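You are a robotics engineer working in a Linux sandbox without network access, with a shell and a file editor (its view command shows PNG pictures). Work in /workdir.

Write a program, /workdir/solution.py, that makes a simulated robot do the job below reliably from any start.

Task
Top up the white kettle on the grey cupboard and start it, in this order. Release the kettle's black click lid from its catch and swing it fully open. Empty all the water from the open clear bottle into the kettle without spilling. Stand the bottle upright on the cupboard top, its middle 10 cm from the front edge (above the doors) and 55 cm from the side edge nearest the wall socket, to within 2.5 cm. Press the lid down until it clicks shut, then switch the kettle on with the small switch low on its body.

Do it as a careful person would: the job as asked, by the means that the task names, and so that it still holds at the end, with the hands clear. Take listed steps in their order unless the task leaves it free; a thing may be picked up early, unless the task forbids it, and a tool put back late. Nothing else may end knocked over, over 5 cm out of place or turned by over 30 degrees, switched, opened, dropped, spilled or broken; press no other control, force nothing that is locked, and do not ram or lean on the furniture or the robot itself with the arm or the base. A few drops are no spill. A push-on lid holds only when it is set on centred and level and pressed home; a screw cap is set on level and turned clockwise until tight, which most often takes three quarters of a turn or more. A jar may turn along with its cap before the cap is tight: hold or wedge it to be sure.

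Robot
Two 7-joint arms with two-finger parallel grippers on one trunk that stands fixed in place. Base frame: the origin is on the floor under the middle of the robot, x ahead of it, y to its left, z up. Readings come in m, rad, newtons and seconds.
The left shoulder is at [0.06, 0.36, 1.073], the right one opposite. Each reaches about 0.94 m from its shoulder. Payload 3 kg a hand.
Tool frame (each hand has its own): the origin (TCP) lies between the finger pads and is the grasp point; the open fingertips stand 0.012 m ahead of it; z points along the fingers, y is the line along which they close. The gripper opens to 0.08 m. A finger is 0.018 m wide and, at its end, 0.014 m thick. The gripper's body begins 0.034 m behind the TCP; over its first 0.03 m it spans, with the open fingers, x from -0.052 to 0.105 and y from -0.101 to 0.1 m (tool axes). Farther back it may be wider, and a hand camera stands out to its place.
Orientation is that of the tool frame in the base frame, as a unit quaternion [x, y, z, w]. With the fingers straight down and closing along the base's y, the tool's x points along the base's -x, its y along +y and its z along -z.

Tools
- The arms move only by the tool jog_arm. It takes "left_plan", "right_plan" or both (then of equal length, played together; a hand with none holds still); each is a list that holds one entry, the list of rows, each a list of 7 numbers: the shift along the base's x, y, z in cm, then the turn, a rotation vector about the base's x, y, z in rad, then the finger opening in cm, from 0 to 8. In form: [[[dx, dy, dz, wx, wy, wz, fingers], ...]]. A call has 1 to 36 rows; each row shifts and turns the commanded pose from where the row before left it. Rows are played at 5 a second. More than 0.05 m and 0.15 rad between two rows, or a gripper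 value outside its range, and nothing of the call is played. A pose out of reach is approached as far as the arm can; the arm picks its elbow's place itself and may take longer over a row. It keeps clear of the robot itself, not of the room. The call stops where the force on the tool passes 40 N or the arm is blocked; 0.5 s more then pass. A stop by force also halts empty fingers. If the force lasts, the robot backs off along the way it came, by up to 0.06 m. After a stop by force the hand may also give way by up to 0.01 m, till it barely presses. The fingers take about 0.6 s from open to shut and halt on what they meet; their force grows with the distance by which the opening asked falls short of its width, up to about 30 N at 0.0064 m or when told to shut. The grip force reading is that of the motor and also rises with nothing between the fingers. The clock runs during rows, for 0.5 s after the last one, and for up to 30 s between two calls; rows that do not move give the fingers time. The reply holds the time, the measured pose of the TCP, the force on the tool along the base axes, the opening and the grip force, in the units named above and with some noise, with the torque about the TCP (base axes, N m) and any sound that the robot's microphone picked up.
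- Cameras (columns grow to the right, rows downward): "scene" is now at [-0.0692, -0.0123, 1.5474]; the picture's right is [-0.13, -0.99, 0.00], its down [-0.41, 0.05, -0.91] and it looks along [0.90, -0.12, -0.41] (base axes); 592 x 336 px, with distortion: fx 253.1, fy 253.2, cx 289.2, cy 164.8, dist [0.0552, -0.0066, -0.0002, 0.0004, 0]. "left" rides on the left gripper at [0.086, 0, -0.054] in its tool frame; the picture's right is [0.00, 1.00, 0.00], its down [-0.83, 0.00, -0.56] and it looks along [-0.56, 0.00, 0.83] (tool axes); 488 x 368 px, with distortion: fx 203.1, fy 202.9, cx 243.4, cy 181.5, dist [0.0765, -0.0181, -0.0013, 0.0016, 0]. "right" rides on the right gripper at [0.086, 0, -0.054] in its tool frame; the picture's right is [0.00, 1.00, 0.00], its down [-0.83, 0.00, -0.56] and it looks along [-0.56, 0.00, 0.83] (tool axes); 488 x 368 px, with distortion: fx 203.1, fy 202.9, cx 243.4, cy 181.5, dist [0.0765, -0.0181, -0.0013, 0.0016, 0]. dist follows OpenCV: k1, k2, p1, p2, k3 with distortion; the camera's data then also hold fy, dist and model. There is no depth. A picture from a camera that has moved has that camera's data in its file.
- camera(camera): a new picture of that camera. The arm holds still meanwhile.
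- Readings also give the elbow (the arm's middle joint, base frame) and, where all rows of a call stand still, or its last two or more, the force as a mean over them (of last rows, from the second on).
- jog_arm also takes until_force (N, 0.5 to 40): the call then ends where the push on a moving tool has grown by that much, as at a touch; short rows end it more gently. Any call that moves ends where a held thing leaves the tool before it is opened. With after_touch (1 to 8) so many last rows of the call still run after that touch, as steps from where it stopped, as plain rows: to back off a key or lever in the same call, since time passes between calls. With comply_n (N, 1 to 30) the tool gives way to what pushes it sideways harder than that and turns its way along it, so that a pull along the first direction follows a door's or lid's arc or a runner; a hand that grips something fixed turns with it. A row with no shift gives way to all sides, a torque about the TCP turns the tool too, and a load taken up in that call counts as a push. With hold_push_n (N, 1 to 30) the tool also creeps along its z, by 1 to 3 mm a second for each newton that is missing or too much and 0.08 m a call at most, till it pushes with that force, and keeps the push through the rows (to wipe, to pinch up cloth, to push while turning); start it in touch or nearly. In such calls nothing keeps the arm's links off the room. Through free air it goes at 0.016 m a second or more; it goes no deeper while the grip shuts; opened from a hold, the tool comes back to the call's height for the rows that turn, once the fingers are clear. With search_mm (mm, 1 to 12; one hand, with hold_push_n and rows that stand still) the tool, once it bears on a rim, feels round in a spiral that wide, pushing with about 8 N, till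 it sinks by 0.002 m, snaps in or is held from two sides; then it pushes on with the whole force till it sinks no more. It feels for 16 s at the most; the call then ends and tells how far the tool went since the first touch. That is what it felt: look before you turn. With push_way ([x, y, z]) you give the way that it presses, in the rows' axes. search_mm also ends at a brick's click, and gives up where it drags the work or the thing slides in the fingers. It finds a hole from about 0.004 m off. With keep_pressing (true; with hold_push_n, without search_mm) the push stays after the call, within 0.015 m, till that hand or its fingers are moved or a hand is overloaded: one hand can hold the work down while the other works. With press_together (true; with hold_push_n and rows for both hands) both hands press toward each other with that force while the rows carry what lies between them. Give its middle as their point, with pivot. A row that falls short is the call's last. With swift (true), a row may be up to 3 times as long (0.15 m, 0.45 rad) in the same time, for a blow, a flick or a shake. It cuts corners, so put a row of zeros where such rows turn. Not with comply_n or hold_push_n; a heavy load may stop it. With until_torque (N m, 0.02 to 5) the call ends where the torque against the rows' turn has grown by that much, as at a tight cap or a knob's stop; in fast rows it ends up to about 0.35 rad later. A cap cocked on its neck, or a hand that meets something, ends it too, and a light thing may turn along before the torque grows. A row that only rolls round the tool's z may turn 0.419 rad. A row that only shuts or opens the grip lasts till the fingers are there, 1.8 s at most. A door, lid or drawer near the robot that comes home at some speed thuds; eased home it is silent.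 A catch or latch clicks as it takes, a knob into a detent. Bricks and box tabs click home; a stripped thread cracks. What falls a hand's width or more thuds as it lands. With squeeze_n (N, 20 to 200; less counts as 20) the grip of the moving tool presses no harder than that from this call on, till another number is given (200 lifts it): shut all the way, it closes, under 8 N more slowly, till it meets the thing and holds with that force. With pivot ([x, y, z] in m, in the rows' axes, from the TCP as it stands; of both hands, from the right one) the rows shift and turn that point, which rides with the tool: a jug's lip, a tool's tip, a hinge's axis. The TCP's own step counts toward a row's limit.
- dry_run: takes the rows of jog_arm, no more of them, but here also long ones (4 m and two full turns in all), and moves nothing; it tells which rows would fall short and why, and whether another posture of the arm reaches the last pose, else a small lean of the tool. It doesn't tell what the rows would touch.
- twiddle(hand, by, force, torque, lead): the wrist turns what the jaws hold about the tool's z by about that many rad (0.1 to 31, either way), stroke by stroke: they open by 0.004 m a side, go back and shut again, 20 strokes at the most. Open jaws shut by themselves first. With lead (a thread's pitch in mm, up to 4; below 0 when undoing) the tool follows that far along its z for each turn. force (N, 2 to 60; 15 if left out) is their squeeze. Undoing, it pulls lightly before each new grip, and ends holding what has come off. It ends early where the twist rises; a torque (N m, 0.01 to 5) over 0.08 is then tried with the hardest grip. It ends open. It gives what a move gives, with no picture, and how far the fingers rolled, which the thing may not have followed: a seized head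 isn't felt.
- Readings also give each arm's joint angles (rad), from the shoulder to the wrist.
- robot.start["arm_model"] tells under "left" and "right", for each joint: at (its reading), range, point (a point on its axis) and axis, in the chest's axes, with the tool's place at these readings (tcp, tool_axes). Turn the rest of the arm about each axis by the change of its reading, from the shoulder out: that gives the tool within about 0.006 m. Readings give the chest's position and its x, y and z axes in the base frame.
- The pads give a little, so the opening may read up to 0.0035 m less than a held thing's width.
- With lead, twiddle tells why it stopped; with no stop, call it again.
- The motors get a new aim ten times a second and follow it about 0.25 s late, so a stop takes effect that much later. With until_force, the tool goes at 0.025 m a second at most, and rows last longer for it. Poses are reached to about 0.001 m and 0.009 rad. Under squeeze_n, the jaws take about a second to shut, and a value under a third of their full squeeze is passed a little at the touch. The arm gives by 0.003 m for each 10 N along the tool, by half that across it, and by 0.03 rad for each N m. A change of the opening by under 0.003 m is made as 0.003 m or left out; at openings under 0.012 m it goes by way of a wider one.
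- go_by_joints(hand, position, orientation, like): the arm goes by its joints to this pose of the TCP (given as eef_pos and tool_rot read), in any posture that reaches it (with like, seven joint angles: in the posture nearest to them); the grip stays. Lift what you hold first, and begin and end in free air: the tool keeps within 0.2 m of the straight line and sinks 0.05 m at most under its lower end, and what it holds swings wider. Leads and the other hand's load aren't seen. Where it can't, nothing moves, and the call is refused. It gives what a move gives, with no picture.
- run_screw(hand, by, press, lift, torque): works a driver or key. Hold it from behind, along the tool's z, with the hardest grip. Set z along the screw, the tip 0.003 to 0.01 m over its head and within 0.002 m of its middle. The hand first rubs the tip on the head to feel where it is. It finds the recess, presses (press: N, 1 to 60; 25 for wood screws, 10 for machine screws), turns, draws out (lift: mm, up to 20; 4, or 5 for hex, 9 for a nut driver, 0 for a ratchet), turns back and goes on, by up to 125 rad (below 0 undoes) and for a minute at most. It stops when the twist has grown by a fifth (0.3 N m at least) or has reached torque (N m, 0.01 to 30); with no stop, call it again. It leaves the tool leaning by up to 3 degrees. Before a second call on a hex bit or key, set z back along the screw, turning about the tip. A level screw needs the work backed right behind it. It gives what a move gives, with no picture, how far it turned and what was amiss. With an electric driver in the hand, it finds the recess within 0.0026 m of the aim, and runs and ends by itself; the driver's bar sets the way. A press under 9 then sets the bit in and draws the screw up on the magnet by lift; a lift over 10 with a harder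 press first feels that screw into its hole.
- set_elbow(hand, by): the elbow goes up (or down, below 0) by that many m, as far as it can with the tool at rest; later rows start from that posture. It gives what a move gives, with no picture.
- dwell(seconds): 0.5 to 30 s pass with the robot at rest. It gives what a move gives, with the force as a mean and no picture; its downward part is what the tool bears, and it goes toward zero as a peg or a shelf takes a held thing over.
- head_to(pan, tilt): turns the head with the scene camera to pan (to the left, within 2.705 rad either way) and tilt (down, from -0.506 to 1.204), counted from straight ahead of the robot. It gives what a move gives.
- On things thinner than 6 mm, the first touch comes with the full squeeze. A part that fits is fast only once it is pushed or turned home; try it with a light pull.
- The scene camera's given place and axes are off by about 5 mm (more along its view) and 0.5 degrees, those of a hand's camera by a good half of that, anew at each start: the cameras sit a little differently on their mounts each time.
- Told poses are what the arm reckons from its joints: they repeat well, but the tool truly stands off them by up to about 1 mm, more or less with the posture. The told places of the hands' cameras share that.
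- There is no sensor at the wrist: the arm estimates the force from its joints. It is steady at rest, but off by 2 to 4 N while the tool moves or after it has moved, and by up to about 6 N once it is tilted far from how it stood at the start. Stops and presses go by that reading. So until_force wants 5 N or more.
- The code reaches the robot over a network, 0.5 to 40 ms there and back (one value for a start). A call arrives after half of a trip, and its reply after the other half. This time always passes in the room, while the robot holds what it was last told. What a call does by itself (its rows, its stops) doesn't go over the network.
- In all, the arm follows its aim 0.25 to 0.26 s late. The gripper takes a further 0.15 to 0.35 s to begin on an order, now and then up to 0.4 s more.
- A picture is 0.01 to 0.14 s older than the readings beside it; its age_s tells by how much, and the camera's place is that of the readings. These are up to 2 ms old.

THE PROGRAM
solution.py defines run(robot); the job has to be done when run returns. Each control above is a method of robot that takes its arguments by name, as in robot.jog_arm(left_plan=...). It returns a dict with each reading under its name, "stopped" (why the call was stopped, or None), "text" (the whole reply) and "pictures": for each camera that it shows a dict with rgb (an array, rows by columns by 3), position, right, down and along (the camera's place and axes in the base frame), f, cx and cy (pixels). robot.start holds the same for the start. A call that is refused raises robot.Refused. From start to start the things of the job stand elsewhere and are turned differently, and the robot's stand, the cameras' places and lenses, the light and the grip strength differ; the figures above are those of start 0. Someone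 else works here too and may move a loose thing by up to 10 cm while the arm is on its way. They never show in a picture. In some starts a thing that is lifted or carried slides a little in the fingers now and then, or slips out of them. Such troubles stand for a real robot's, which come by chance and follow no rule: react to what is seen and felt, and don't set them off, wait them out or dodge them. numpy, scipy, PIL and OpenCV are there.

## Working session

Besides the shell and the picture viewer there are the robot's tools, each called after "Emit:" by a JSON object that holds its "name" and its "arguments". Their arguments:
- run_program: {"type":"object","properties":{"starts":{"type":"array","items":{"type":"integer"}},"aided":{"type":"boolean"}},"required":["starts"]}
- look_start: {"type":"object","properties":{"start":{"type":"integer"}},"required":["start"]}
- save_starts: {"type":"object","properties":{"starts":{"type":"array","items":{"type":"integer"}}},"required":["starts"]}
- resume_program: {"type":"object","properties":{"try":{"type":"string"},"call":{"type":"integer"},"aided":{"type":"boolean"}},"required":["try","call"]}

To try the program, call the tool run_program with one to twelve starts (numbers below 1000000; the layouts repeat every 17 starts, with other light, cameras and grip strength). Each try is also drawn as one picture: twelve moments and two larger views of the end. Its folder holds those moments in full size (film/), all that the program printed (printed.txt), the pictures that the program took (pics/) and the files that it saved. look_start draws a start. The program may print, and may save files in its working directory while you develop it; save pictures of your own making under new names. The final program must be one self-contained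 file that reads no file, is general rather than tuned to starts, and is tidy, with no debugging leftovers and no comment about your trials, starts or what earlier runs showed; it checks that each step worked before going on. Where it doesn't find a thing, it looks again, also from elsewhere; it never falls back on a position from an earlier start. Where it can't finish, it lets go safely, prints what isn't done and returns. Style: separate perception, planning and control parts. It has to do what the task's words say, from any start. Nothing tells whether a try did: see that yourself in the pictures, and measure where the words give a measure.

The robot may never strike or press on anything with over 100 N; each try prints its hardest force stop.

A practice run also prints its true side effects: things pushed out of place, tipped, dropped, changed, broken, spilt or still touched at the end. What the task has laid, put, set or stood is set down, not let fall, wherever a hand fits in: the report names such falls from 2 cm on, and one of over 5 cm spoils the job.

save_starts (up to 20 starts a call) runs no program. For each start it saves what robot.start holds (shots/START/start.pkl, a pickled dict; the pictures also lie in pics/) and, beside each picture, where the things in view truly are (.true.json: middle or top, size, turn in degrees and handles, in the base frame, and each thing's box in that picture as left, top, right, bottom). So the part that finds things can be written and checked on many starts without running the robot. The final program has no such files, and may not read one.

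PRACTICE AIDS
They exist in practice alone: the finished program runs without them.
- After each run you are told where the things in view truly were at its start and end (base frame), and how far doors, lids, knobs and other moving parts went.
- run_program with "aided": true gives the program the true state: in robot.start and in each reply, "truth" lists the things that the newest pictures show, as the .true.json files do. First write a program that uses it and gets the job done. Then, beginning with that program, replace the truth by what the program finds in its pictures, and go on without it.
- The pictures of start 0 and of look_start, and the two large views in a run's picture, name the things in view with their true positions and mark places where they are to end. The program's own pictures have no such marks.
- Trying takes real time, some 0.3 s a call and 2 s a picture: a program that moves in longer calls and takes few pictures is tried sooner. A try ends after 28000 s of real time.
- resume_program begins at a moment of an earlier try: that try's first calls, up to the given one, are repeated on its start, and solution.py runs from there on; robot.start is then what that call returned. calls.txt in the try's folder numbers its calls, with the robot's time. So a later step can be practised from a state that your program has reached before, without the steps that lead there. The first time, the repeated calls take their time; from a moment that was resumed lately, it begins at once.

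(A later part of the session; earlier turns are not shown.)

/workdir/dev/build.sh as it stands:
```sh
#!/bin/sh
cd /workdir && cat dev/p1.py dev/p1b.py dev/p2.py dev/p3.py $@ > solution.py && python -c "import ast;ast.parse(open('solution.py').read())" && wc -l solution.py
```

```bash
cd /workdir; dev/build.sh; diff dev/final_v4.py solution.py; python -m pyflakes solution.py 2>&1 | head; awk 'length > 110' solution.py
```

```text
1116 solution.py
6a7,8
> from contextlib import suppress
> 
103a106
> GRIP_HEIGHT = 0.08
506c509
<     feet = grid(sideways, sideways, np.arange(-0.06, 0.03, 0.001))
---
>     feet = grid(sideways, sideways, np.arange(-0.075, 0.03, 0.001))
514a518,523
> def slide_from_width(width):
>     """How far the bottle has slid if fingers this far apart sit on its shoulder or its neck."""
>     radii, heights = np.transpose(BOTTLE_PROFILE[:0:-1])
>     return GRIP_HEIGHT - np.interp(width / 2, radii, heights)
> 
> 
534c543
< BOTTLE_IN_HAND = pose((-0.08, 0, 0.003), aim(0, 0).T)
---
> BOTTLE_IN_HAND = pose((-GRIP_HEIGHT, 0, 0.003), aim(0, 0).T)
674a684,687
> class Mishap(Failure):
>     """What the fingers hold has slipped or met something, or its goal is not as it was seen."""
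> 
> 
712a726,727
>         if self.stopped:
>             raise (Mishap if self.opening == 0 else Failure)(self.stopped)
714,715c729,730
<         if self.stopped or np.linalg.norm(shift) > within or np.linalg.norm(rotation) > 8 * within:
<             raise Failure(self.stopped or f"the {self.side} hand fell short of its aim")
---
>         if np.linalg.norm(shift) > within or np.linalg.norm(rotation) > 8 * within:
>             raise Failure(f"the {self.side} hand fell short of its aim")
749,750c764,765
<     def weight(self, seconds):
<         """The downward force on the tool, as a mean over a rest."""
---
>     def rest(self, seconds):
>         """Wait; returns the mean downward force on the tool meanwhile."""
823,830c838,839
<     def holds_bottle(self):
<         return self.left.holds(2 * BOTTLE_RADIUS)
< 
<     def measure_slide(self):
<         """See how the bottle sits in the left hand; returns how far it has slid upward."""
<         if not self.holds_bottle():
<             self.held = None
<             raise Failure("the bottle has left the fingers")
---
>     def see_slide(self):
>         """How far the bottle has slid upward in the left hand; None if it isn't seen."""
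837,841c846,868
<                 if any(shift):
<                     self.right.move(home)
<                 self.held = BOTTLE_IN_HAND @ pose(slide * UP)
<                 return slide
<         raise Failure("the bottle was not seen in the hand")
---
>                 break
>         if any(shift):
>             self.right.move(home)
>         return slide
> 
>     def holds_bottle(self):
>         """Whether the left fingers are shut on the bottle, if only on its neck."""
>         return self.left.opening == 0 and self.left.width > MOUTH_RADIUS
> 
>     def measure_grip(self):
>         """Learn how the bottle sits in the left hand; returns its slide, None if that isn't seen."""
>         if not self.holds_bottle():
>             raise Mishap("the bottle has left the fingers")
>         on_body = self.left.holds(2 * BOTTLE_RADIUS)
>         slide = self.see_slide() if on_body else slide_from_width(self.left.width)
>         if slide is not None:
>             self.held = BOTTLE_IN_HAND @ pose(slide * UP)
>         return slide
> 
>     def grip_is_sound(self, play):
>         """Whether the bottle is seen to have slid down by less than this."""
>         slide = self.measure_grip()
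>         return slide is not None and slide > -play
917c944
<         if not self.holds_bottle():
---
>         if not self.left.holds(2 * BOTTLE_RADIUS):
921c948
<         if self.measure_slide() < -0.015:
---
>         if not self.grip_is_sound(0.015):
925c952
<         return self.holds_bottle()
---
>         return True
948,949c975,976
<             touched = self.left.push_down(self.foot_height() + 0.012, force)
<             self.measure_slide()
---
>             touched = self.left.push_down(max(0, self.foot_height()) + 0.02, force)
>             self.measure_grip()
964a992
>         self.tip_back()
966,967c994
<         if self.holds_bottle():
<             self.lower_bottle()
---
>         self.lower_bottle()
970a998,1010
>     def put_bottle_back(self):
>         """Free the left hand; a bottle that is still in its fingers goes back to where it stood."""
>         if self.held is None:
>             return
>         self.left.rest(1)
>         self.tip_back()
>         if self.holds_bottle():
>             self.measure_grip()
>             self.stand_bottle(self.bottle)
>         else:
>             self.release_bottle()
>             self.withdraw_left()
> 
972,978c1012,1020
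<         for tolerance in (0.013, 0.013, 0.016, 0.02):
<             if self.held is None:
<                 self.pick_up_bottle()
<             self.stand_bottle(free_spot(self.goal, self.clutter))
<             self.search_bottle()
<             if np.linalg.norm(self.bottle - self.goal) < tolerance:
<                 return
---
>         for attempt, tolerance in enumerate((0.013, 0.013, 0.016, 0.02, 0.02)):
>             with suppress(Mishap):
>                 if attempt:
>                     self.put_bottle_back()
>                     self.pick_up_bottle()
>                 self.stand_bottle(free_spot(self.goal, self.clutter))
>                 self.search_bottle()
>                 if np.linalg.norm(self.bottle - self.goal) < tolerance:
>                     return
983,984c1025,1027
<     def sees_open_kettle(self):
<         return self.sees_kettle() and self.lid_is_open()
---
>     def check_kettle_open(self):
>         if not (self.sees_kettle() and self.lid_is_open()):
>             raise Mishap("the open kettle is not where it was")
987,989c1030,1031
<         """Tip the bottle slowly till it is empty; False if the open kettle isn't where it was."""
<         if not self.sees_open_kettle():
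<             return False
---
>         """Tip the bottle slowly over the kettle till no more water runs."""
>         self.check_kettle_open()
991,992c1033
<         if not self.sees_open_kettle():
<             return False
---
>         self.check_kettle_open()
995,997c1036,1038
<             self.measure_slide()
<             if not self.sees_open_kettle():
<                 return False
---
>             if not self.grip_is_sound(0.035):
>                 raise Mishap("the bottle does not sit well enough for pouring")
>             self.check_kettle_open()
1000c1041
<         weight = self.left.weight(2)
---
>         weight = self.left.rest(2)
1002c1043
<             before, weight = weight, self.left.weight(2)
---
>             before, weight = weight, self.left.rest(2)
1004c1045
<                 return True
---
>                 return
1015,1019c1056,1064
<         for _ in range(ATTEMPTS):
<             self.pick_up_bottle()
<             emptied = self.pour()
<             self.tip_back()
<             if emptied:
---
>         for attempt in range(ATTEMPTS):
>             with suppress(Mishap):
>                 if attempt:
>                     self.put_bottle_back()
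>                     self.left.move(top_view(self.kettle))
>                     self.search_kettle()
>                     self.open_lid()
>                 self.pick_up_bottle()
>                 self.pour()
1021,1025c1066
<             self.stand_bottle(self.bottle)
<             self.left.move(top_view(self.kettle))
<             self.search_kettle()
<             self.open_lid()
<         raise Failure("the open kettle was not seen under the bottle")
---
>         raise Failure("the bottle could not be held over the open kettle")
1050,1052c1091
<         if self.held is not None:
<             self.tip_back()
<             self.stand_bottle(self.bottle)
---
>         self.put_bottle_back()
python3.13: No module named pyflakes
```

```bash
cd /workdir; cp solution.py dev/final_v5.py
```

```text
(no output)
```

Emit:
{"name": "run_program", "arguments": {"starts": [300,301,302,303,304,305,306,307,308,309,310,311]}}

```text
start 300: the program ran to its end; ended at 177 s after 104 calls; force stops 0; side effects: none; picture: runs/036_start300/film.png
truly, at the start (base frame, m): kettle lid middle [0.811, -0.105, 1.075], turned to -0.0 degrees (shut 0.0, open 82.0); water bottle middle [0.719, 0.257, 0.966], turned -68.0 degrees; kettle middle [0.81, -0.133, 0.974], turned -90.0 degrees; drinks cupboard top top [0.827, 0.2, 0.86], turned -90.0 degrees; kettle switch middle [0.713, -0.157, 0.898], turned to 0.0 degrees (shut 0.0, open 14.0)
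truly, at the end (base frame, m): kettle lid middle [0.811, -0.105, 1.075], turned to -0.0 degrees (shut 0.0, open 82.0); water bottle middle [0.715, 0.25, 0.966], turned -64.0 degrees; kettle middle [0.811, -0.133, 0.974], turned -90.0 degrees; drinks cupboard top top [0.827, 0.2, 0.86], turned -90.0 degrees; kettle switch middle [0.715, -0.156, 0.888], turned to 14.0 degrees (shut 0.0, open 14.0); kettle base middle [0.81, -0.102, 0.871], turned -90.0 degrees; kettle cord middle [0.957, -0.191, 0.9]; teaspoon middle [0.69, 0.401, 0.867], turned 110.0 degrees; kettle plug middle [1.022, -0.24, 0.99], turned -90.0 degrees; lid middle [0.77, 0.371, 0.866], turned 90.0 degrees
truly, parts that move: kettle lid turns from 0 (shut) to 82 (open) degrees: -0 at the start, -0 to 82 on the way, -0 at the end; kettle switch turns from 0 (shut) to 14 (open) degrees: 0 at the start, 0 to 14 on the way, 14 at the end
Done: the kettle is topped up, shut and switched on, and the bottle stands at its place.

start 301: the program ran to its end; ended at 174 s after 104 calls; force stops 0; side effects: none; picture: runs/036_start301/film.png
truly, at the start (base frame, m): kettle lid middle [0.811, -0.055, 1.075], turned to -0.0 degrees (shut 0.0, open 82.0); water bottle middle [0.702, 0.198, 0.966], turned -26.0 degrees; kettle middle [0.81, -0.083, 0.974], turned -90.0 degrees; drinks cupboard top top [0.827, 0.25, 0.86], turned -90.0 degrees; kettle switch middle [0.713, -0.107, 0.898], turned to 0.0 degrees (shut 0.0, open 14.0)
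truly, at the end (base frame, m): kettle lid middle [0.811, -0.055, 1.075], turned to -0.0 degrees (shut 0.0, open 82.0); water bottle middle [0.716, 0.301, 0.966], turned -18.0 degrees; kettle middle [0.81, -0.083, 0.974], turned -90.0 degrees; drinks cupboard top top [0.827, 0.25, 0.86], turned -90.0 degrees; kettle switch middle [0.714, -0.107, 0.888], turned to 14.0 degrees (shut 0.0, open 14.0); kettle base middle [0.81, -0.052, 0.871], turned -90.0 degrees; kettle cord middle [0.957, -0.141, 0.9]; teaspoon middle [0.69, 0.451, 0.867], turned 110.0 degrees; kettle plug middle [1.022, -0.19, 0.99], turned -90.0 degrees; lid middle [0.77, 0.421, 0.866], turned 90.0 degrees
truly, parts that move: kettle lid turns from 0 (shut) to 82 (open) degrees: -0 at the start, -0 to 82 on the way, -0 at the end; kettle switch turns from 0 (shut) to 14 (open) degrees: 0 at the start, 0 to 14 on the way, 14 at the end
Done: the kettle is topped up, shut and switched on, and the bottle stands at its place.

start 302: the program ran to its end; ended at 177 s after 104 calls; force stops 0; side effects: none; picture: runs/036_start302/film.png
truly, at the start (base frame, m): kettle lid middle [0.861, -0.155, 1.075], turned to -0.0 degrees (shut 0.0, open 82.0); water bottle middle [0.752, 0.13, 0.966], turned 128.0 degrees; kettle middle [0.86, -0.183, 0.974], turned -90.0 degrees; drinks cupboard top top [0.877, 0.15, 0.86], turned -90.0 degrees; kettle switch middle [0.764, -0.207, 0.898], turned to 0.0 degrees (shut 0.0, open 14.0)
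truly, at the end (base frame, m): kettle lid middle [0.861, -0.155, 1.075], turned to -0.0 degrees (shut 0.0, open 82.0); water bottle middle [0.762, 0.201, 0.966], turned 133.0 degrees; kettle middle [0.861, -0.183, 0.974], turned -91.0 degrees; drinks cupboard top top [0.877, 0.15, 0.86], turned -90.0 degrees; kettle switch middle [0.765, -0.205, 0.888], turned to 14.0 degrees (shut 0.0, open 14.0); kettle base middle [0.86, -0.152, 0.871], turned -90.0 degrees; teaspoon middle [0.74, 0.309, 0.867], turned 110.0 degrees; kettle cord middle [1.007, -0.241, 0.9]; lid middle [0.82, 0.279, 0.866], turned 90.0 degrees; cup lid middle [0.9, 0.399, 0.979], turned -90.0 degrees; kettle plug middle [1.072, -0.29, 0.99], turned -90.0 degrees
truly, parts that move: kettle lid turns from 0 (shut) to 82 (open) degrees: -0 at the start, -0 to 82 on the way, -0 at the end; kettle switch turns from 0 (shut) to 14 (open) degrees: 0 at the start, 0 to 14 on the way, 14 at the end
Done: the kettle is topped up, shut and switched on, and the bottle stands at its place.

start 303: the program ran to its end; ended at 174 s after 104 calls; force stops 0; side effects: none; picture: runs/036_start303/film.png
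truly, at the start (base frame, m): kettle lid middle [0.861, -0.105, 1.075], turned to -0.0 degrees (shut 0.0, open 82.0); water bottle middle [0.755, 0.123, 0.966], turned -140.0 degrees; kettle middle [0.86, -0.133, 0.974], turned -90.0 degrees; drinks cupboard top top [0.877, 0.2, 0.86], turned -90.0 degrees; kettle switch middle [0.763, -0.157, 0.898], turned to 0.0 degrees (shut 0.0, open 14.0)
truly, at the end (base frame, m): kettle lid middle [0.861, -0.106, 1.075], turned to -0.0 degrees (shut 0.0, open 82.0); water bottle middle [0.764, 0.25, 0.966], turned -130.0 degrees; kettle middle [0.86, -0.134, 0.974], turned -90.0 degrees; drinks cupboard top top [0.877, 0.2, 0.86], turned -90.0 degrees; kettle switch middle [0.764, -0.157, 0.888], turned to 14.0 degrees (shut 0.0, open 14.0); kettle base middle [0.86, -0.102, 0.871], turned -90.0 degrees; kettle cord middle [1.007, -0.191, 0.9]; teaspoon middle [0.74, 0.391, 0.867], turned 110.0 degrees; lid middle [0.82, 0.361, 0.866], turned 90.0 degrees; kettle plug middle [1.072, -0.24, 0.99], turned -90.0 degrees
truly, parts that move: kettle lid turns from 0 (shut) to 82 (open) degrees: -0 at the start, -0 to 82 on the way, -0 at the end; kettle switch turns from 0 (shut) to 14 (open) degrees: 0 at the start, 0 to 14 on the way, 14 at the end
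Done: the kettle is topped up, shut and switched on, and the bottle stands at its place.

start 304: the program ran to its end; ended at 174 s after 104 calls; force stops 0; side effects: none; picture: runs/036_start304/film.png
truly, at the start (base frame, m): kettle lid middle [0.811, -0.105, 1.075], turned to -0.0 degrees (shut 0.0, open 82.0); water bottle middle [0.701, 0.113, 0.966], turned 122.0 degrees; kettle middle [0.81, -0.133, 0.974], turned -90.0 degrees; drinks cupboard top top [0.827, 0.2, 0.86], turned -90.0 degrees; kettle switch middle [0.713, -0.157, 0.898], turned to 0.0 degrees (shut 0.0, open 14.0)
truly, at the end (base frame, m): kettle lid middle [0.811, -0.105, 1.075], turned to -0.0 degrees (shut 0.0, open 82.0); water bottle middle [0.716, 0.251, 0.966], turned 127.0 degrees; kettle middle [0.81, -0.133, 0.974], turned -90.0 degrees; drinks cupboard top top [0.827, 0.2, 0.86], turned -90.0 degrees; kettle switch middle [0.714, -0.156, 0.888], turned to 14.0 degrees (shut 0.0, open 14.0); kettle base middle [0.81, -0.102, 0.871], turned -90.0 degrees; kettle cord middle [0.957, -0.191, 0.9]; teaspoon middle [0.69, 0.369, 0.867], turned 110.0 degrees; lid middle [0.77, 0.339, 0.866], turned 90.0 degrees; kettle plug middle [1.022, -0.24, 0.99], turned -90.0 degrees; cup lid middle [0.85, 0.459, 0.979], turned -90.0 degrees
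truly, parts that move: kettle lid turns from 0 (shut) to 82 (open) degrees: -0 at the start, -0 to 82 on the way, -0 at the end; kettle switch turns from 0 (shut) to 14 (open) degrees: 0 at the start, 0 to 14 on the way, 14 at the end
Done: the kettle is topped up, shut and switched on, and the bottle stands at its place.

start 305: the program ran to its end; ended at 171 s after 104 calls; force stops 0; side effects: none; picture: runs/036_start305/film.png
truly, at the start (base frame, m): kettle lid middle [0.761, -0.055, 1.075], turned to -0.0 degrees (shut 0.0, open 82.0); water bottle middle [0.659, 0.155, 0.966], turned 66.0 degrees; kettle middle [0.76, -0.083, 0.974], turned -90.0 degrees; drinks cupboard top top [0.777, 0.25, 0.86], turned -90.0 degrees; kettle switch middle [0.663, -0.107, 0.898], turned to 0.0 degrees (shut 0.0, open 14.0)
truly, at the end (base frame, m): kettle lid middle [0.76, -0.056, 1.075], turned to -0.0 degrees (shut 0.0, open 82.0); water bottle middle [0.663, 0.3, 0.966], turned 79.0 degrees; kettle middle [0.76, -0.084, 0.974], turned -90.0 degrees; drinks cupboard top top [0.777, 0.25, 0.86], turned -90.0 degrees; kettle switch middle [0.664, -0.107, 0.888], turned to 14.0 degrees (shut 0.0, open 14.0); kettle base middle [0.76, -0.052, 0.871], turned -90.0 degrees; kettle cord middle [0.907, -0.141, 0.9]; teaspoon middle [0.64, 0.437, 0.867], turned 110.0 degrees; lid middle [0.72, 0.407, 0.866], turned 90.0 degrees; kettle plug middle [0.972, -0.19, 0.99], turned -90.0 degrees
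truly, parts that move: kettle lid turns from 0 (shut) to 82 (open) degrees: -0 at the start, -0 to 82 on the way, -0 at the end; kettle switch turns from 0 (shut) to 14 (open) degrees: 0 at the start, 0 to 14 on the way, 14 at the end
Done: the kettle is topped up, shut and switched on, and the bottle stands at its place.

start 306: the program ran to its end; ended at 173 s after 104 calls; force stops 0; side effects: none; picture: runs/036_start306/film.png
truly, at the start (base frame, m): kettle lid middle [0.811, -0.155, 1.075], turned to -0.0 degrees (shut 0.0, open 82.0); water bottle middle [0.7, 0.184, 0.966], turned 176.0 degrees; kettle middle [0.81, -0.183, 0.974], turned -90.0 degrees; drinks cupboard top top [0.827, 0.15, 0.86], turned -90.0 degrees; kettle switch middle [0.713, -0.207, 0.898], turned to 0.0 degrees (shut 0.0, open 14.0)
truly, at the end (base frame, m): kettle lid middle [0.811, -0.156, 1.075], turned to -0.0 degrees (shut 0.0, open 82.0); water bottle middle [0.714, 0.199, 0.966], turned 179.0 degrees; kettle middle [0.81, -0.184, 0.974], turned -90.0 degrees; drinks cupboard top top [0.827, 0.15, 0.86], turned -90.0 degrees; kettle switch middle [0.715, -0.207, 0.888], turned to 14.0 degrees (shut 0.0, open 14.0); kettle base middle [0.81, -0.152, 0.871], turned -90.0 degrees; kettle cord middle [0.957, -0.241, 0.9]; teaspoon middle [0.69, 0.323, 0.867], turned 110.0 degrees; lid middle [0.77, 0.293, 0.866], turned 90.0 degrees; kettle plug middle [1.022, -0.29, 0.99], turned -90.0 degrees; cup lid middle [0.85, 0.413, 0.979], turned -90.0 degrees
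truly, parts that move: kettle lid turns from 0 (shut) to 82 (open) degrees: -0 at the start, -0 to 82 on the way, -0 at the end; kettle switch turns from 0 (shut) to 14 (open) degrees: 0 at the start, 0 to 14 on the way, 14 at the end
Done: the kettle is topped up, shut and switched on, and the bottle stands at its place.

start 307: the program ran to its end; ended at 175 s after 104 calls; force stops 0; side effects: none; picture: runs/036_start307/film.png
truly, at the start (base frame, m): kettle lid middle [0.861, -0.155, 1.075], turned to -0.0 degrees (shut 0.0, open 82.0); water bottle middle [0.73, 0.073, 0.966], turned -39.0 degrees; kettle middle [0.86, -0.183, 0.974], turned -90.0 degrees; drinks cupboard top top [0.877, 0.15, 0.86], turned -90.0 degrees; kettle switch middle [0.763, -0.207, 0.898], turned to 0.0 degrees (shut 0.0, open 14.0)
truly, at the end (base frame, m): kettle lid middle [0.86, -0.156, 1.075], turned to -0.0 degrees (shut 0.0, open 82.0); water bottle middle [0.765, 0.201, 0.966], turned -29.0 degrees; kettle middle [0.86, -0.184, 0.974], turned -90.0 degrees; drinks cupboard top top [0.877, 0.15, 0.86], turned -90.0 degrees; kettle switch middle [0.764, -0.207, 0.888], turned to 14.0 degrees (shut 0.0, open 14.0); kettle base middle [0.86, -0.152, 0.871], turned -90.0 degrees; teaspoon middle [0.699, 0.28, 0.867], turned 110.0 degrees; cup lid middle [0.859, 0.37, 0.979], turned -90.0 degrees; lid middle [0.779, 0.25, 0.866], turned 90.0 degrees; kettle cord middle [1.007, -0.241, 0.9]; kettle plug middle [1.072, -0.29, 0.99], turned -90.0 degrees; white paper cup middle [0.859, 0.37, 0.918], turned -90.0 degrees
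truly, parts that move: kettle lid turns from 0 (shut) to 82 (open) degrees: -0 at the start, -0 to 82 on the way, -0 at the end; kettle switch turns from 0 (shut) to 14 (open) degrees: 0 at the start, 0 to 14 on the way, 14 at the end
Done: the kettle is topped up, shut and switched on, and the bottle stands at its place.

start 308: the program ran to its end; ended at 174 s after 104 calls; force stops 0; side effects: none; picture: runs/036_start308/film.png
truly, at the start (base frame, m): kettle lid middle [0.861, -0.105, 1.075], turned to -0.0 degrees (shut 0.0, open 82.0); water bottle middle [0.768, 0.184, 0.966], turned -136.0 degrees; kettle middle [0.86, -0.133, 0.974], turned -90.0 degrees; drinks cupboard top top [0.877, 0.2, 0.86], turned -90.0 degrees; kettle switch middle [0.763, -0.157, 0.898], turned to 0.0 degrees (shut 0.0, open 14.0)
truly, at the end (base frame, m): kettle lid middle [0.861, -0.105, 1.075], turned to -0.0 degrees (shut 0.0, open 82.0); water bottle middle [0.765, 0.252, 0.966], turned -134.0 degrees; kettle middle [0.86, -0.133, 0.974], turned -90.0 degrees; drinks cupboard top top [0.877, 0.2, 0.86], turned -90.0 degrees; kettle switch middle [0.764, -0.156, 0.888], turned to 14.0 degrees (shut 0.0, open 14.0); kettle base middle [0.86, -0.102, 0.871], turned -90.0 degrees; teaspoon middle [0.703, 0.33, 0.867], turned 110.0 degrees; cup lid middle [0.863, 0.42, 0.979], turned -90.0 degrees; lid middle [0.783, 0.3, 0.866], turned 90.0 degrees; kettle cord middle [1.007, -0.191, 0.9]; kettle plug middle [1.072, -0.24, 0.99], turned -90.0 degrees
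truly, parts that move: kettle lid turns from 0 (shut) to 82 (open) degrees: -0 at the start, -0 to 82 on the way, -0 at the end; kettle switch turns from 0 (shut) to 14 (open) degrees: 0 at the start, 0 to 14 on the way, 14 at the end
Done: the kettle is topped up, shut and switched on, and the bottle stands at its place.

start 309: the program ran to its end; ended at 174 s after 104 calls; force stops 0; side effects: none; picture: runs/036_start309/film.png
truly, at the start (base frame, m): kettle lid middle [0.861, -0.105, 1.075], turned to -0.0 degrees (shut 0.0, open 82.0); water bottle middle [0.785, 0.141, 0.966], turned 40.0 degrees; kettle middle [0.86, -0.133, 0.974], turned -90.0 degrees; drinks cupboard top top [0.877, 0.2, 0.86], turned -90.0 degrees; kettle switch middle [0.763, -0.157, 0.898], turned to 0.0 degrees (shut 0.0, open 14.0)
truly, at the end (base frame, m): kettle lid middle [0.861, -0.105, 1.075], turned to -0.0 degrees (shut 0.0, open 82.0); water bottle middle [0.769, 0.249, 0.966], turned 47.0 degrees; kettle middle [0.86, -0.133, 0.974], turned -90.0 degrees; drinks cupboard top top [0.877, 0.2, 0.86], turned -90.0 degrees; kettle switch middle [0.765, -0.156, 0.888], turned to 14.0 degrees (shut 0.0, open 14.0); kettle base middle [0.86, -0.102, 0.871], turned -90.0 degrees; kettle cord middle [1.007, -0.191, 0.9]; teaspoon middle [0.74, 0.401, 0.867], turned 110.0 degrees; kettle plug middle [1.072, -0.24, 0.99], turned -90.0 degrees; lid middle [0.82, 0.371, 0.866], turned 90.0 degrees
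truly, parts that move: kettle lid turns from 0 (shut) to 82 (open) degrees: -0 at the start, -0 to 82 on the way, -0 at the end; kettle switch turns from 0 (shut) to 14 (open) degrees: 0 at the start, 0 to 14 on the way, 14 at the end
Done: the kettle is topped up, shut and switched on, and the bottle stands at its place.

start 310: the program ran to its end; ended at 176 s after 104 calls; force stops 0; side effects: none; picture: runs/036_start310/film.png
truly, at the start (base frame, m): kettle lid middle [0.811, -0.105, 1.075], turned to -0.0 degrees (shut 0.0, open 82.0); water bottle middle [0.735, 0.179, 0.966], turned 91.0 degrees; kettle middle [0.81, -0.133, 0.974], turned -90.0 degrees; drinks cupboard top top [0.827, 0.2, 0.86], turned -90.0 degrees; kettle switch middle [0.713, -0.157, 0.898], turned to 0.0 degrees (shut 0.0, open 14.0)
truly, at the end (base frame, m): kettle lid middle [0.811, -0.106, 1.075], turned to -0.0 degrees (shut 0.0, open 82.0); water bottle middle [0.714, 0.247, 0.966], turned 101.0 degrees; kettle middle [0.81, -0.134, 0.974], turned -91.0 degrees; drinks cupboard top top [0.827, 0.2, 0.86], turned -90.0 degrees; kettle switch middle [0.714, -0.156, 0.888], turned to 14.0 degrees (shut 0.0, open 14.0); kettle base middle [0.81, -0.102, 0.871], turned -90.0 degrees; cup lid middle [0.801, 0.42, 0.979], turned -90.0 degrees; teaspoon middle [0.641, 0.33, 0.867], turned 110.0 degrees; lid middle [0.721, 0.3, 0.866], turned 90.0 degrees; kettle cord middle [0.957, -0.191, 0.9]; white paper cup middle [0.801, 0.42, 0.918], turned -90.0 degrees; kettle plug middle [1.022, -0.24, 0.99], turned -90.0 degrees
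truly, parts that move: kettle lid turns from 0 (shut) to 82 (open) degrees: -0 at the start, -0 to 82 on the way, -0 at the end; kettle switch turns from 0 (shut) to 14 (open) degrees: 0 at the start, 0 to 14 on the way, 14 at the end
Done: the kettle is topped up, shut and switched on, and the bottle stands at its place.

start 311: the program ran to its end; ended at 177 s after 104 calls; force stops 0; side effects: none; picture: runs/036_start311/film.png
truly, at the start (base frame, m): kettle lid middle [0.811, -0.055, 1.075], turned to -0.0 degrees (shut 0.0, open 82.0); water bottle middle [0.715, 0.246, 0.966], turned 132.0 degrees; kettle middle [0.81, -0.083, 0.974], turned -90.0 degrees; drinks cupboard top top [0.827, 0.25, 0.86], turned -90.0 degrees; kettle switch middle [0.713, -0.107, 0.898], turned to 0.0 degrees (shut 0.0, open 14.0)
truly, at the end (base frame, m): kettle lid middle [0.811, -0.056, 1.075], turned to -0.0 degrees (shut 0.0, open 82.0); water bottle middle [0.72, 0.294, 0.966], turned 129.0 degrees; kettle middle [0.81, -0.084, 0.974], turned -90.0 degrees; drinks cupboard top top [0.827, 0.25, 0.86], turned -90.0 degrees; kettle switch middle [0.714, -0.107, 0.888], turned to 14.0 degrees (shut 0.0, open 14.0); kettle base middle [0.81, -0.052, 0.871], turned -90.0 degrees; teaspoon middle [0.671, 0.38, 0.867], turned 110.0 degrees; cup lid middle [0.831, 0.47, 0.979], turned -90.0 degrees; lid middle [0.751, 0.35, 0.866], turned 90.0 degrees; kettle cord middle [0.957, -0.141, 0.9]; kettle plug middle [1.022, -0.19, 0.99], turned -90.0 degrees
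truly, parts that move: kettle lid turns from 0 (shut) to 82 (open) degrees: -0 at the start, -0 to 82 on the way, -0 at the end; kettle switch turns from 0 (shut) to 14 (open) degrees: 0 at the start, 0 to 14 on the way, 14 at the end
Done: the kettle is topped up, shut and switched on, and the bottle stands at its place.
```

```bash
cd /workdir; cmp solution.py dev/final_v5.py
```

```text
(no output)
```

Emit:
{"name": "run_program", "arguments": {"starts": [205,2,112,20481,23,26,33,0]}}

```text
start 205: the program ran to its end; ended at 178 s after 104 calls; force stops 0; side effects: none; picture: runs/037_start205/film.png
truly, at the start (base frame, m): kettle lid middle [0.861, -0.155, 1.075], turned to -0.0 degrees (shut 0.0, open 82.0); water bottle middle [0.73, 0.073, 0.966], turned -39.0 degrees; kettle middle [0.86, -0.183, 0.974], turned -90.0 degrees; drinks cupboard top top [0.877, 0.15, 0.86], turned -90.0 degrees; kettle switch middle [0.763, -0.207, 0.898], turned to 0.0 degrees (shut 0.0, open 14.0)
truly, at the end (base frame, m): kettle lid middle [0.861, -0.156, 1.075], turned to -0.0 degrees (shut 0.0, open 82.0); water bottle middle [0.764, 0.199, 0.966], turned -29.0 degrees; kettle middle [0.86, -0.184, 0.974], turned -90.0 degrees; drinks cupboard top top [0.877, 0.15, 0.86], turned -90.0 degrees; kettle switch middle [0.764, -0.206, 0.888], turned to 14.0 degrees (shut 0.0, open 14.0); kettle base middle [0.86, -0.152, 0.871], turned -90.0 degrees; teaspoon middle [0.699, 0.28, 0.867], turned 110.0 degrees; cup lid middle [0.859, 0.37, 0.979], turned -90.0 degrees; lid middle [0.779, 0.25, 0.866], turned 90.0 degrees; kettle cord middle [1.007, -0.241, 0.9]; kettle plug middle [1.072, -0.29, 0.99], turned -90.0 degrees; white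 paper cup middle [0.859, 0.37, 0.918], turned -90.0 degrees
truly, parts that move: kettle lid turns from 0 (shut) to 82 (open) degrees: -0 at the start, -0 to 82 on the way, -0 at the end; kettle switch turns from 0 (shut) to 14 (open) degrees: 0 at the start, 0 to 14 on the way, 14 at the end
Done: the kettle is topped up, shut and switched on, and the bottle stands at its place.

start 2: the program ran to its end; ended at 174 s after 104 calls; force stops 0; side effects: none; picture: runs/037_start2/film.png
truly, at the start (base frame, m): kettle lid middle [0.861, -0.105, 1.075], turned to -0.0 degrees (shut 0.0, open 82.0); water bottle middle [0.768, 0.184, 0.966], turned -136.0 degrees; kettle middle [0.86, -0.133, 0.974], turned -90.0 degrees; drinks cupboard top top [0.877, 0.2, 0.86], turned -90.0 degrees; kettle switch middle [0.763, -0.157, 0.898], turned to 0.0 degrees (shut 0.0, open 14.0)
truly, at the end (base frame, m): kettle lid middle [0.861, -0.106, 1.075], turned to -0.0 degrees (shut 0.0, open 82.0); water bottle middle [0.762, 0.248, 0.966], turned -133.0 degrees; kettle middle [0.86, -0.134, 0.974], turned -91.0 degrees; drinks cupboard top top [0.877, 0.2, 0.86], turned -90.0 degrees; kettle switch middle [0.764, -0.156, 0.888], turned to 14.0 degrees (shut 0.0, open 14.0); kettle base middle [0.86, -0.102, 0.871], turned -90.0 degrees; teaspoon middle [0.703, 0.33, 0.867], turned 110.0 degrees; cup lid middle [0.863, 0.42, 0.979], turned -90.0 degrees; lid middle [0.783, 0.3, 0.866], turned 90.0 degrees; kettle cord middle [1.007, -0.191, 0.9]; kettle plug middle [1.072, -0.24, 0.99], turned -90.0 degrees
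truly, parts that move: kettle lid turns from 0 (shut) to 82 (open) degrees: -0 at the start, -0 to 82 on the way, -0 at the end; kettle switch turns from 0 (shut) to 14 (open) degrees: 0 at the start, 0 to 14 on the way, 14 at the end
Done: the kettle is topped up, shut and switched on, and the bottle stands at its place.

start 112: the program ran to its end; ended at 178 s after 104 calls; force stops 0; side effects: none; picture: runs/037_start112/film.png
truly, at the start (base frame, m): kettle lid middle [0.811, -0.105, 1.075], turned to -0.0 degrees (shut 0.0, open 82.0); water bottle middle [0.739, 0.148, 0.966], turned -30.0 degrees; kettle middle [0.81, -0.133, 0.974], turned -90.0 degrees; drinks cupboard top top [0.827, 0.2, 0.86], turned -90.0 degrees; kettle switch middle [0.713, -0.157, 0.898], turned to 0.0 degrees (shut 0.0, open 14.0)
truly, at the end (base frame, m): kettle lid middle [0.811, -0.106, 1.075], turned to -0.0 degrees (shut 0.0, open 82.0); water bottle middle [0.716, 0.252, 0.966], turned -25.0 degrees; kettle middle [0.81, -0.134, 0.974], turned -90.0 degrees; drinks cupboard top top [0.827, 0.2, 0.86], turned -90.0 degrees; kettle switch middle [0.715, -0.157, 0.888], turned to 14.0 degrees (shut 0.0, open 14.0); kettle base middle [0.81, -0.102, 0.871], turned -90.0 degrees; kettle cord middle [0.957, -0.191, 0.9]; teaspoon middle [0.69, 0.381, 0.867], turned 110.0 degrees; lid middle [0.77, 0.351, 0.866], turned 90.0 degrees; kettle plug middle [1.022, -0.24, 0.99], turned -90.0 degrees; cup lid middle [0.85, 0.471, 0.979], turned -90.0 degrees
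truly, parts that move: kettle lid turns from 0 (shut) to 82 (open) degrees: -0 at the start, -0 to 82 on the way, -0 at the end; kettle switch turns from 0 (shut) to 14 (open) degrees: 0 at the start, 0 to 14 on the way, 14 at the end
Done: the kettle is topped up, shut and switched on, and the bottle stands at its place.

start 20481: the program ran to its end; ended at 173 s after 104 calls; force stops 0; side effects: none; picture: runs/037_start20481/film.png
truly, at the start (base frame, m): kettle lid middle [0.861, -0.155, 1.075], turned to -0.0 degrees (shut 0.0, open 82.0); water bottle middle [0.752, 0.13, 0.966], turned 128.0 degrees; kettle middle [0.86, -0.183, 0.974], turned -90.0 degrees; drinks cupboard top top [0.877, 0.15, 0.86], turned -90.0 degrees; kettle switch middle [0.763, -0.207, 0.898], turned to 0.0 degrees (shut 0.0, open 14.0)
truly, at the end (base frame, m): kettle lid middle [0.86, -0.156, 1.075], turned to -0.0 degrees (shut 0.0, open 82.0); water bottle middle [0.763, 0.198, 0.966], turned 130.0 degrees; kettle middle [0.86, -0.184, 0.974], turned -90.0 degrees; drinks cupboard top top [0.877, 0.15, 0.86], turned -90.0 degrees; kettle switch middle [0.764, -0.207, 0.888], turned to 14.0 degrees (shut 0.0, open 14.0); kettle base middle [0.86, -0.152, 0.871], turned -90.0 degrees; teaspoon middle [0.74, 0.309, 0.867], turned 110.0 degrees; kettle cord middle [1.007, -0.241, 0.9]; lid middle [0.82, 0.279, 0.866], turned 90.0 degrees; cup lid middle [0.9, 0.399, 0.979], turned -90.0 degrees; kettle plug middle [1.072, -0.29, 0.99], turned -90.0 degrees
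truly, parts that move: kettle lid turns from 0 (shut) to 82 (open) degrees: -0 at the start, -0 to 82 on the way, -0 at the end; kettle switch turns from 0 (shut) to 14 (open) degrees: 0 at the start, 0 to 14 on the way, 14 at the end
Done: the kettle is topped up, shut and switched on, and the bottle stands at its place.

start 23: the program ran to its end; ended at 173 s after 104 calls; force stops 0; side effects: none; picture: runs/037_start23/film.png
truly, at the start (base frame, m): kettle lid middle [0.811, -0.105, 1.075], turned to -0.0 degrees (shut 0.0, open 82.0); water bottle middle [0.716, 0.229, 0.966], turned -90.0 degrees; kettle middle [0.81, -0.133, 0.974], turned -90.0 degrees; drinks cupboard top top [0.827, 0.2, 0.86], turned -90.0 degrees; kettle switch middle [0.713, -0.157, 0.898], turned to 0.0 degrees (shut 0.0, open 14.0)
truly, at the end (base frame, m): kettle lid middle [0.812, -0.106, 1.075], turned to -0.0 degrees (shut 0.0, open 82.0); water bottle middle [0.712, 0.248, 0.966], turned -86.0 degrees; kettle middle [0.811, -0.134, 0.974], turned -91.0 degrees; drinks cupboard top top [0.827, 0.2, 0.86], turned -90.0 degrees; kettle switch middle [0.715, -0.155, 0.888], turned to 14.0 degrees (shut 0.0, open 14.0); kettle base middle [0.81, -0.102, 0.871], turned -90.0 degrees; teaspoon middle [0.69, 0.36, 0.867], turned 110.0 degrees; kettle cord middle [0.957, -0.191, 0.9]; lid middle [0.77, 0.33, 0.866], turned 90.0 degrees; cup lid middle [0.85, 0.45, 0.979], turned -90.0 degrees; kettle plug middle [1.022, -0.24, 0.99], turned -90.0 degrees
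truly, parts that move: kettle lid turns from 0 (shut) to 82 (open) degrees: -0 at the start, -0 to 82 on the way, -0 at the end; kettle switch turns from 0 (shut) to 14 (open) degrees: 0 at the start, 0 to 14 on the way, 14 at the end
Done: the kettle is topped up, shut and switched on, and the bottle stands at its place.

start 26: the program ran to its end; ended at 178 s after 104 calls; force stops 0; side effects: none; picture: runs/037_start26/film.png
truly, at the start (base frame, m): kettle lid middle [0.861, -0.155, 1.075], turned to -0.0 degrees (shut 0.0, open 82.0); water bottle middle [0.765, 0.141, 0.966], turned -64.0 degrees; kettle middle [0.86, -0.183, 0.974], turned -90.0 degrees; drinks cupboard top top [0.877, 0.15, 0.86], turned -90.0 degrees; kettle switch middle [0.764, -0.207, 0.898], turned to 0.0 degrees (shut 0.0, open 14.0)
truly, at the end (base frame, m): kettle lid middle [0.861, -0.155, 1.075], turned to -0.0 degrees (shut 0.0, open 82.0); water bottle middle [0.762, 0.199, 0.966], turned -59.0 degrees; kettle middle [0.86, -0.183, 0.974], turned -91.0 degrees; drinks cupboard top top [0.877, 0.15, 0.86], turned -90.0 degrees; kettle switch middle [0.765, -0.206, 0.888], turned to 14.0 degrees (shut 0.0, open 14.0); kettle base middle [0.86, -0.152, 0.871], turned -90.0 degrees; teaspoon middle [0.706, 0.28, 0.867], turned 110.0 degrees; cup lid middle [0.866, 0.37, 0.979], turned -90.0 degrees; lid middle [0.786, 0.25, 0.866], turned 90.0 degrees; kettle cord middle [1.007, -0.241, 0.9]; kettle plug middle [1.072, -0.29, 0.99], turned -90.0 degrees
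truly, parts that move: kettle lid turns from 0 (shut) to 82 (open) degrees: -0 at the start, -0 to 82 on the way, -0 at the end; kettle switch turns from 0 (shut) to 14 (open) degrees: 0 at the start, 0 to 14 on the way, 14 at the end
Done: the kettle is topped up, shut and switched on, and the bottle stands at its place.

start 33: the program ran to its end; ended at 172 s after 104 calls; force stops 0; side effects: none; picture: runs/037_start33/film.png
truly, at the start (base frame, m): kettle lid middle [0.761, -0.055, 1.075], turned to -0.0 degrees (shut 0.0, open 82.0); water bottle middle [0.659, 0.155, 0.966], turned 66.0 degrees; kettle middle [0.76, -0.083, 0.974], turned -90.0 degrees; drinks cupboard top top [0.777, 0.25, 0.86], turned -90.0 degrees; kettle switch middle [0.663, -0.107, 0.898], turned to 0.0 degrees (shut 0.0, open 14.0)
truly, at the end (base frame, m): kettle lid middle [0.761, -0.055, 1.075], turned to -0.0 degrees (shut 0.0, open 82.0); water bottle middle [0.667, 0.302, 0.966], turned 82.0 degrees; kettle middle [0.76, -0.083, 0.974], turned -90.0 degrees; drinks cupboard top top [0.777, 0.25, 0.86], turned -90.0 degrees; kettle switch middle [0.665, -0.107, 0.888], turned to 14.0 degrees (shut 0.0, open 14.0); kettle base middle [0.76, -0.052, 0.871], turned -90.0 degrees; kettle cord middle [0.907, -0.141, 0.9]; teaspoon middle [0.64, 0.437, 0.867], turned 110.0 degrees; lid middle [0.72, 0.407, 0.866], turned 90.0 degrees; kettle plug middle [0.972, -0.19, 0.99], turned -90.0 degrees
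truly, parts that move: kettle lid turns from 0 (shut) to 82 (open) degrees: -0 at the start, -0 to 82 on the way, -0 at the end; kettle switch turns from 0 (shut) to 14 (open) degrees: 0 at the start, 0 to 14 on the way, 14 at the end
Done: the kettle is topped up, shut and switched on, and the bottle stands at its place.

start 0: the program ran to its end; ended at 174 s after 104 calls; force stops 0; side effects: none; picture: runs/037_start0/film.png
truly, at the start (base frame, m): kettle lid middle [0.811, -0.155, 1.075], turned to -0.0 degrees (shut 0.0, open 82.0); water bottle middle [0.7, 0.184, 0.966], turned 176.0 degrees; kettle middle [0.81, -0.183, 0.974], turned -90.0 degrees; drinks cupboard top top [0.827, 0.15, 0.86], turned -90.0 degrees; kettle switch middle [0.713, -0.207, 0.898], turned to 0.0 degrees (shut 0.0, open 14.0)
truly, at the end (base frame, m): kettle lid middle [0.811, -0.156, 1.075], turned to -0.0 degrees (shut 0.0, open 82.0); water bottle middle [0.715, 0.2, 0.966], turned 178.0 degrees; kettle middle [0.81, -0.184, 0.974], turned -91.0 degrees; drinks cupboard top top [0.827, 0.15, 0.86], turned -90.0 degrees; kettle switch middle [0.714, -0.206, 0.888], turned to 14.0 degrees (shut 0.0, open 14.0); kettle base middle [0.81, -0.152, 0.871], turned -90.0 degrees; teaspoon middle [0.69, 0.323, 0.867], turned 110.0 degrees; kettle cord middle [0.957, -0.241, 0.9]; lid middle [0.77, 0.293, 0.866], turned 90.0 degrees; kettle plug middle [1.022, -0.29, 0.99], turned -90.0 degrees; cup lid middle [0.85, 0.413, 0.979], turned -90.0 degrees
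truly, parts that move: kettle lid turns from 0 (shut) to 82 (open) degrees: -0 at the start, -0 to 82 on the way, -0 at the end; kettle switch turns from 0 (shut) to 14 (open) degrees: 0 at the start, 0 to 14 on the way, 14 at the end
Done: the kettle is topped up, shut and switched on, and the bottle stands at its place.
```

```bash
cd /workdir; cmp solution.py dev/final_v5.py
```

```text
(no output)
```

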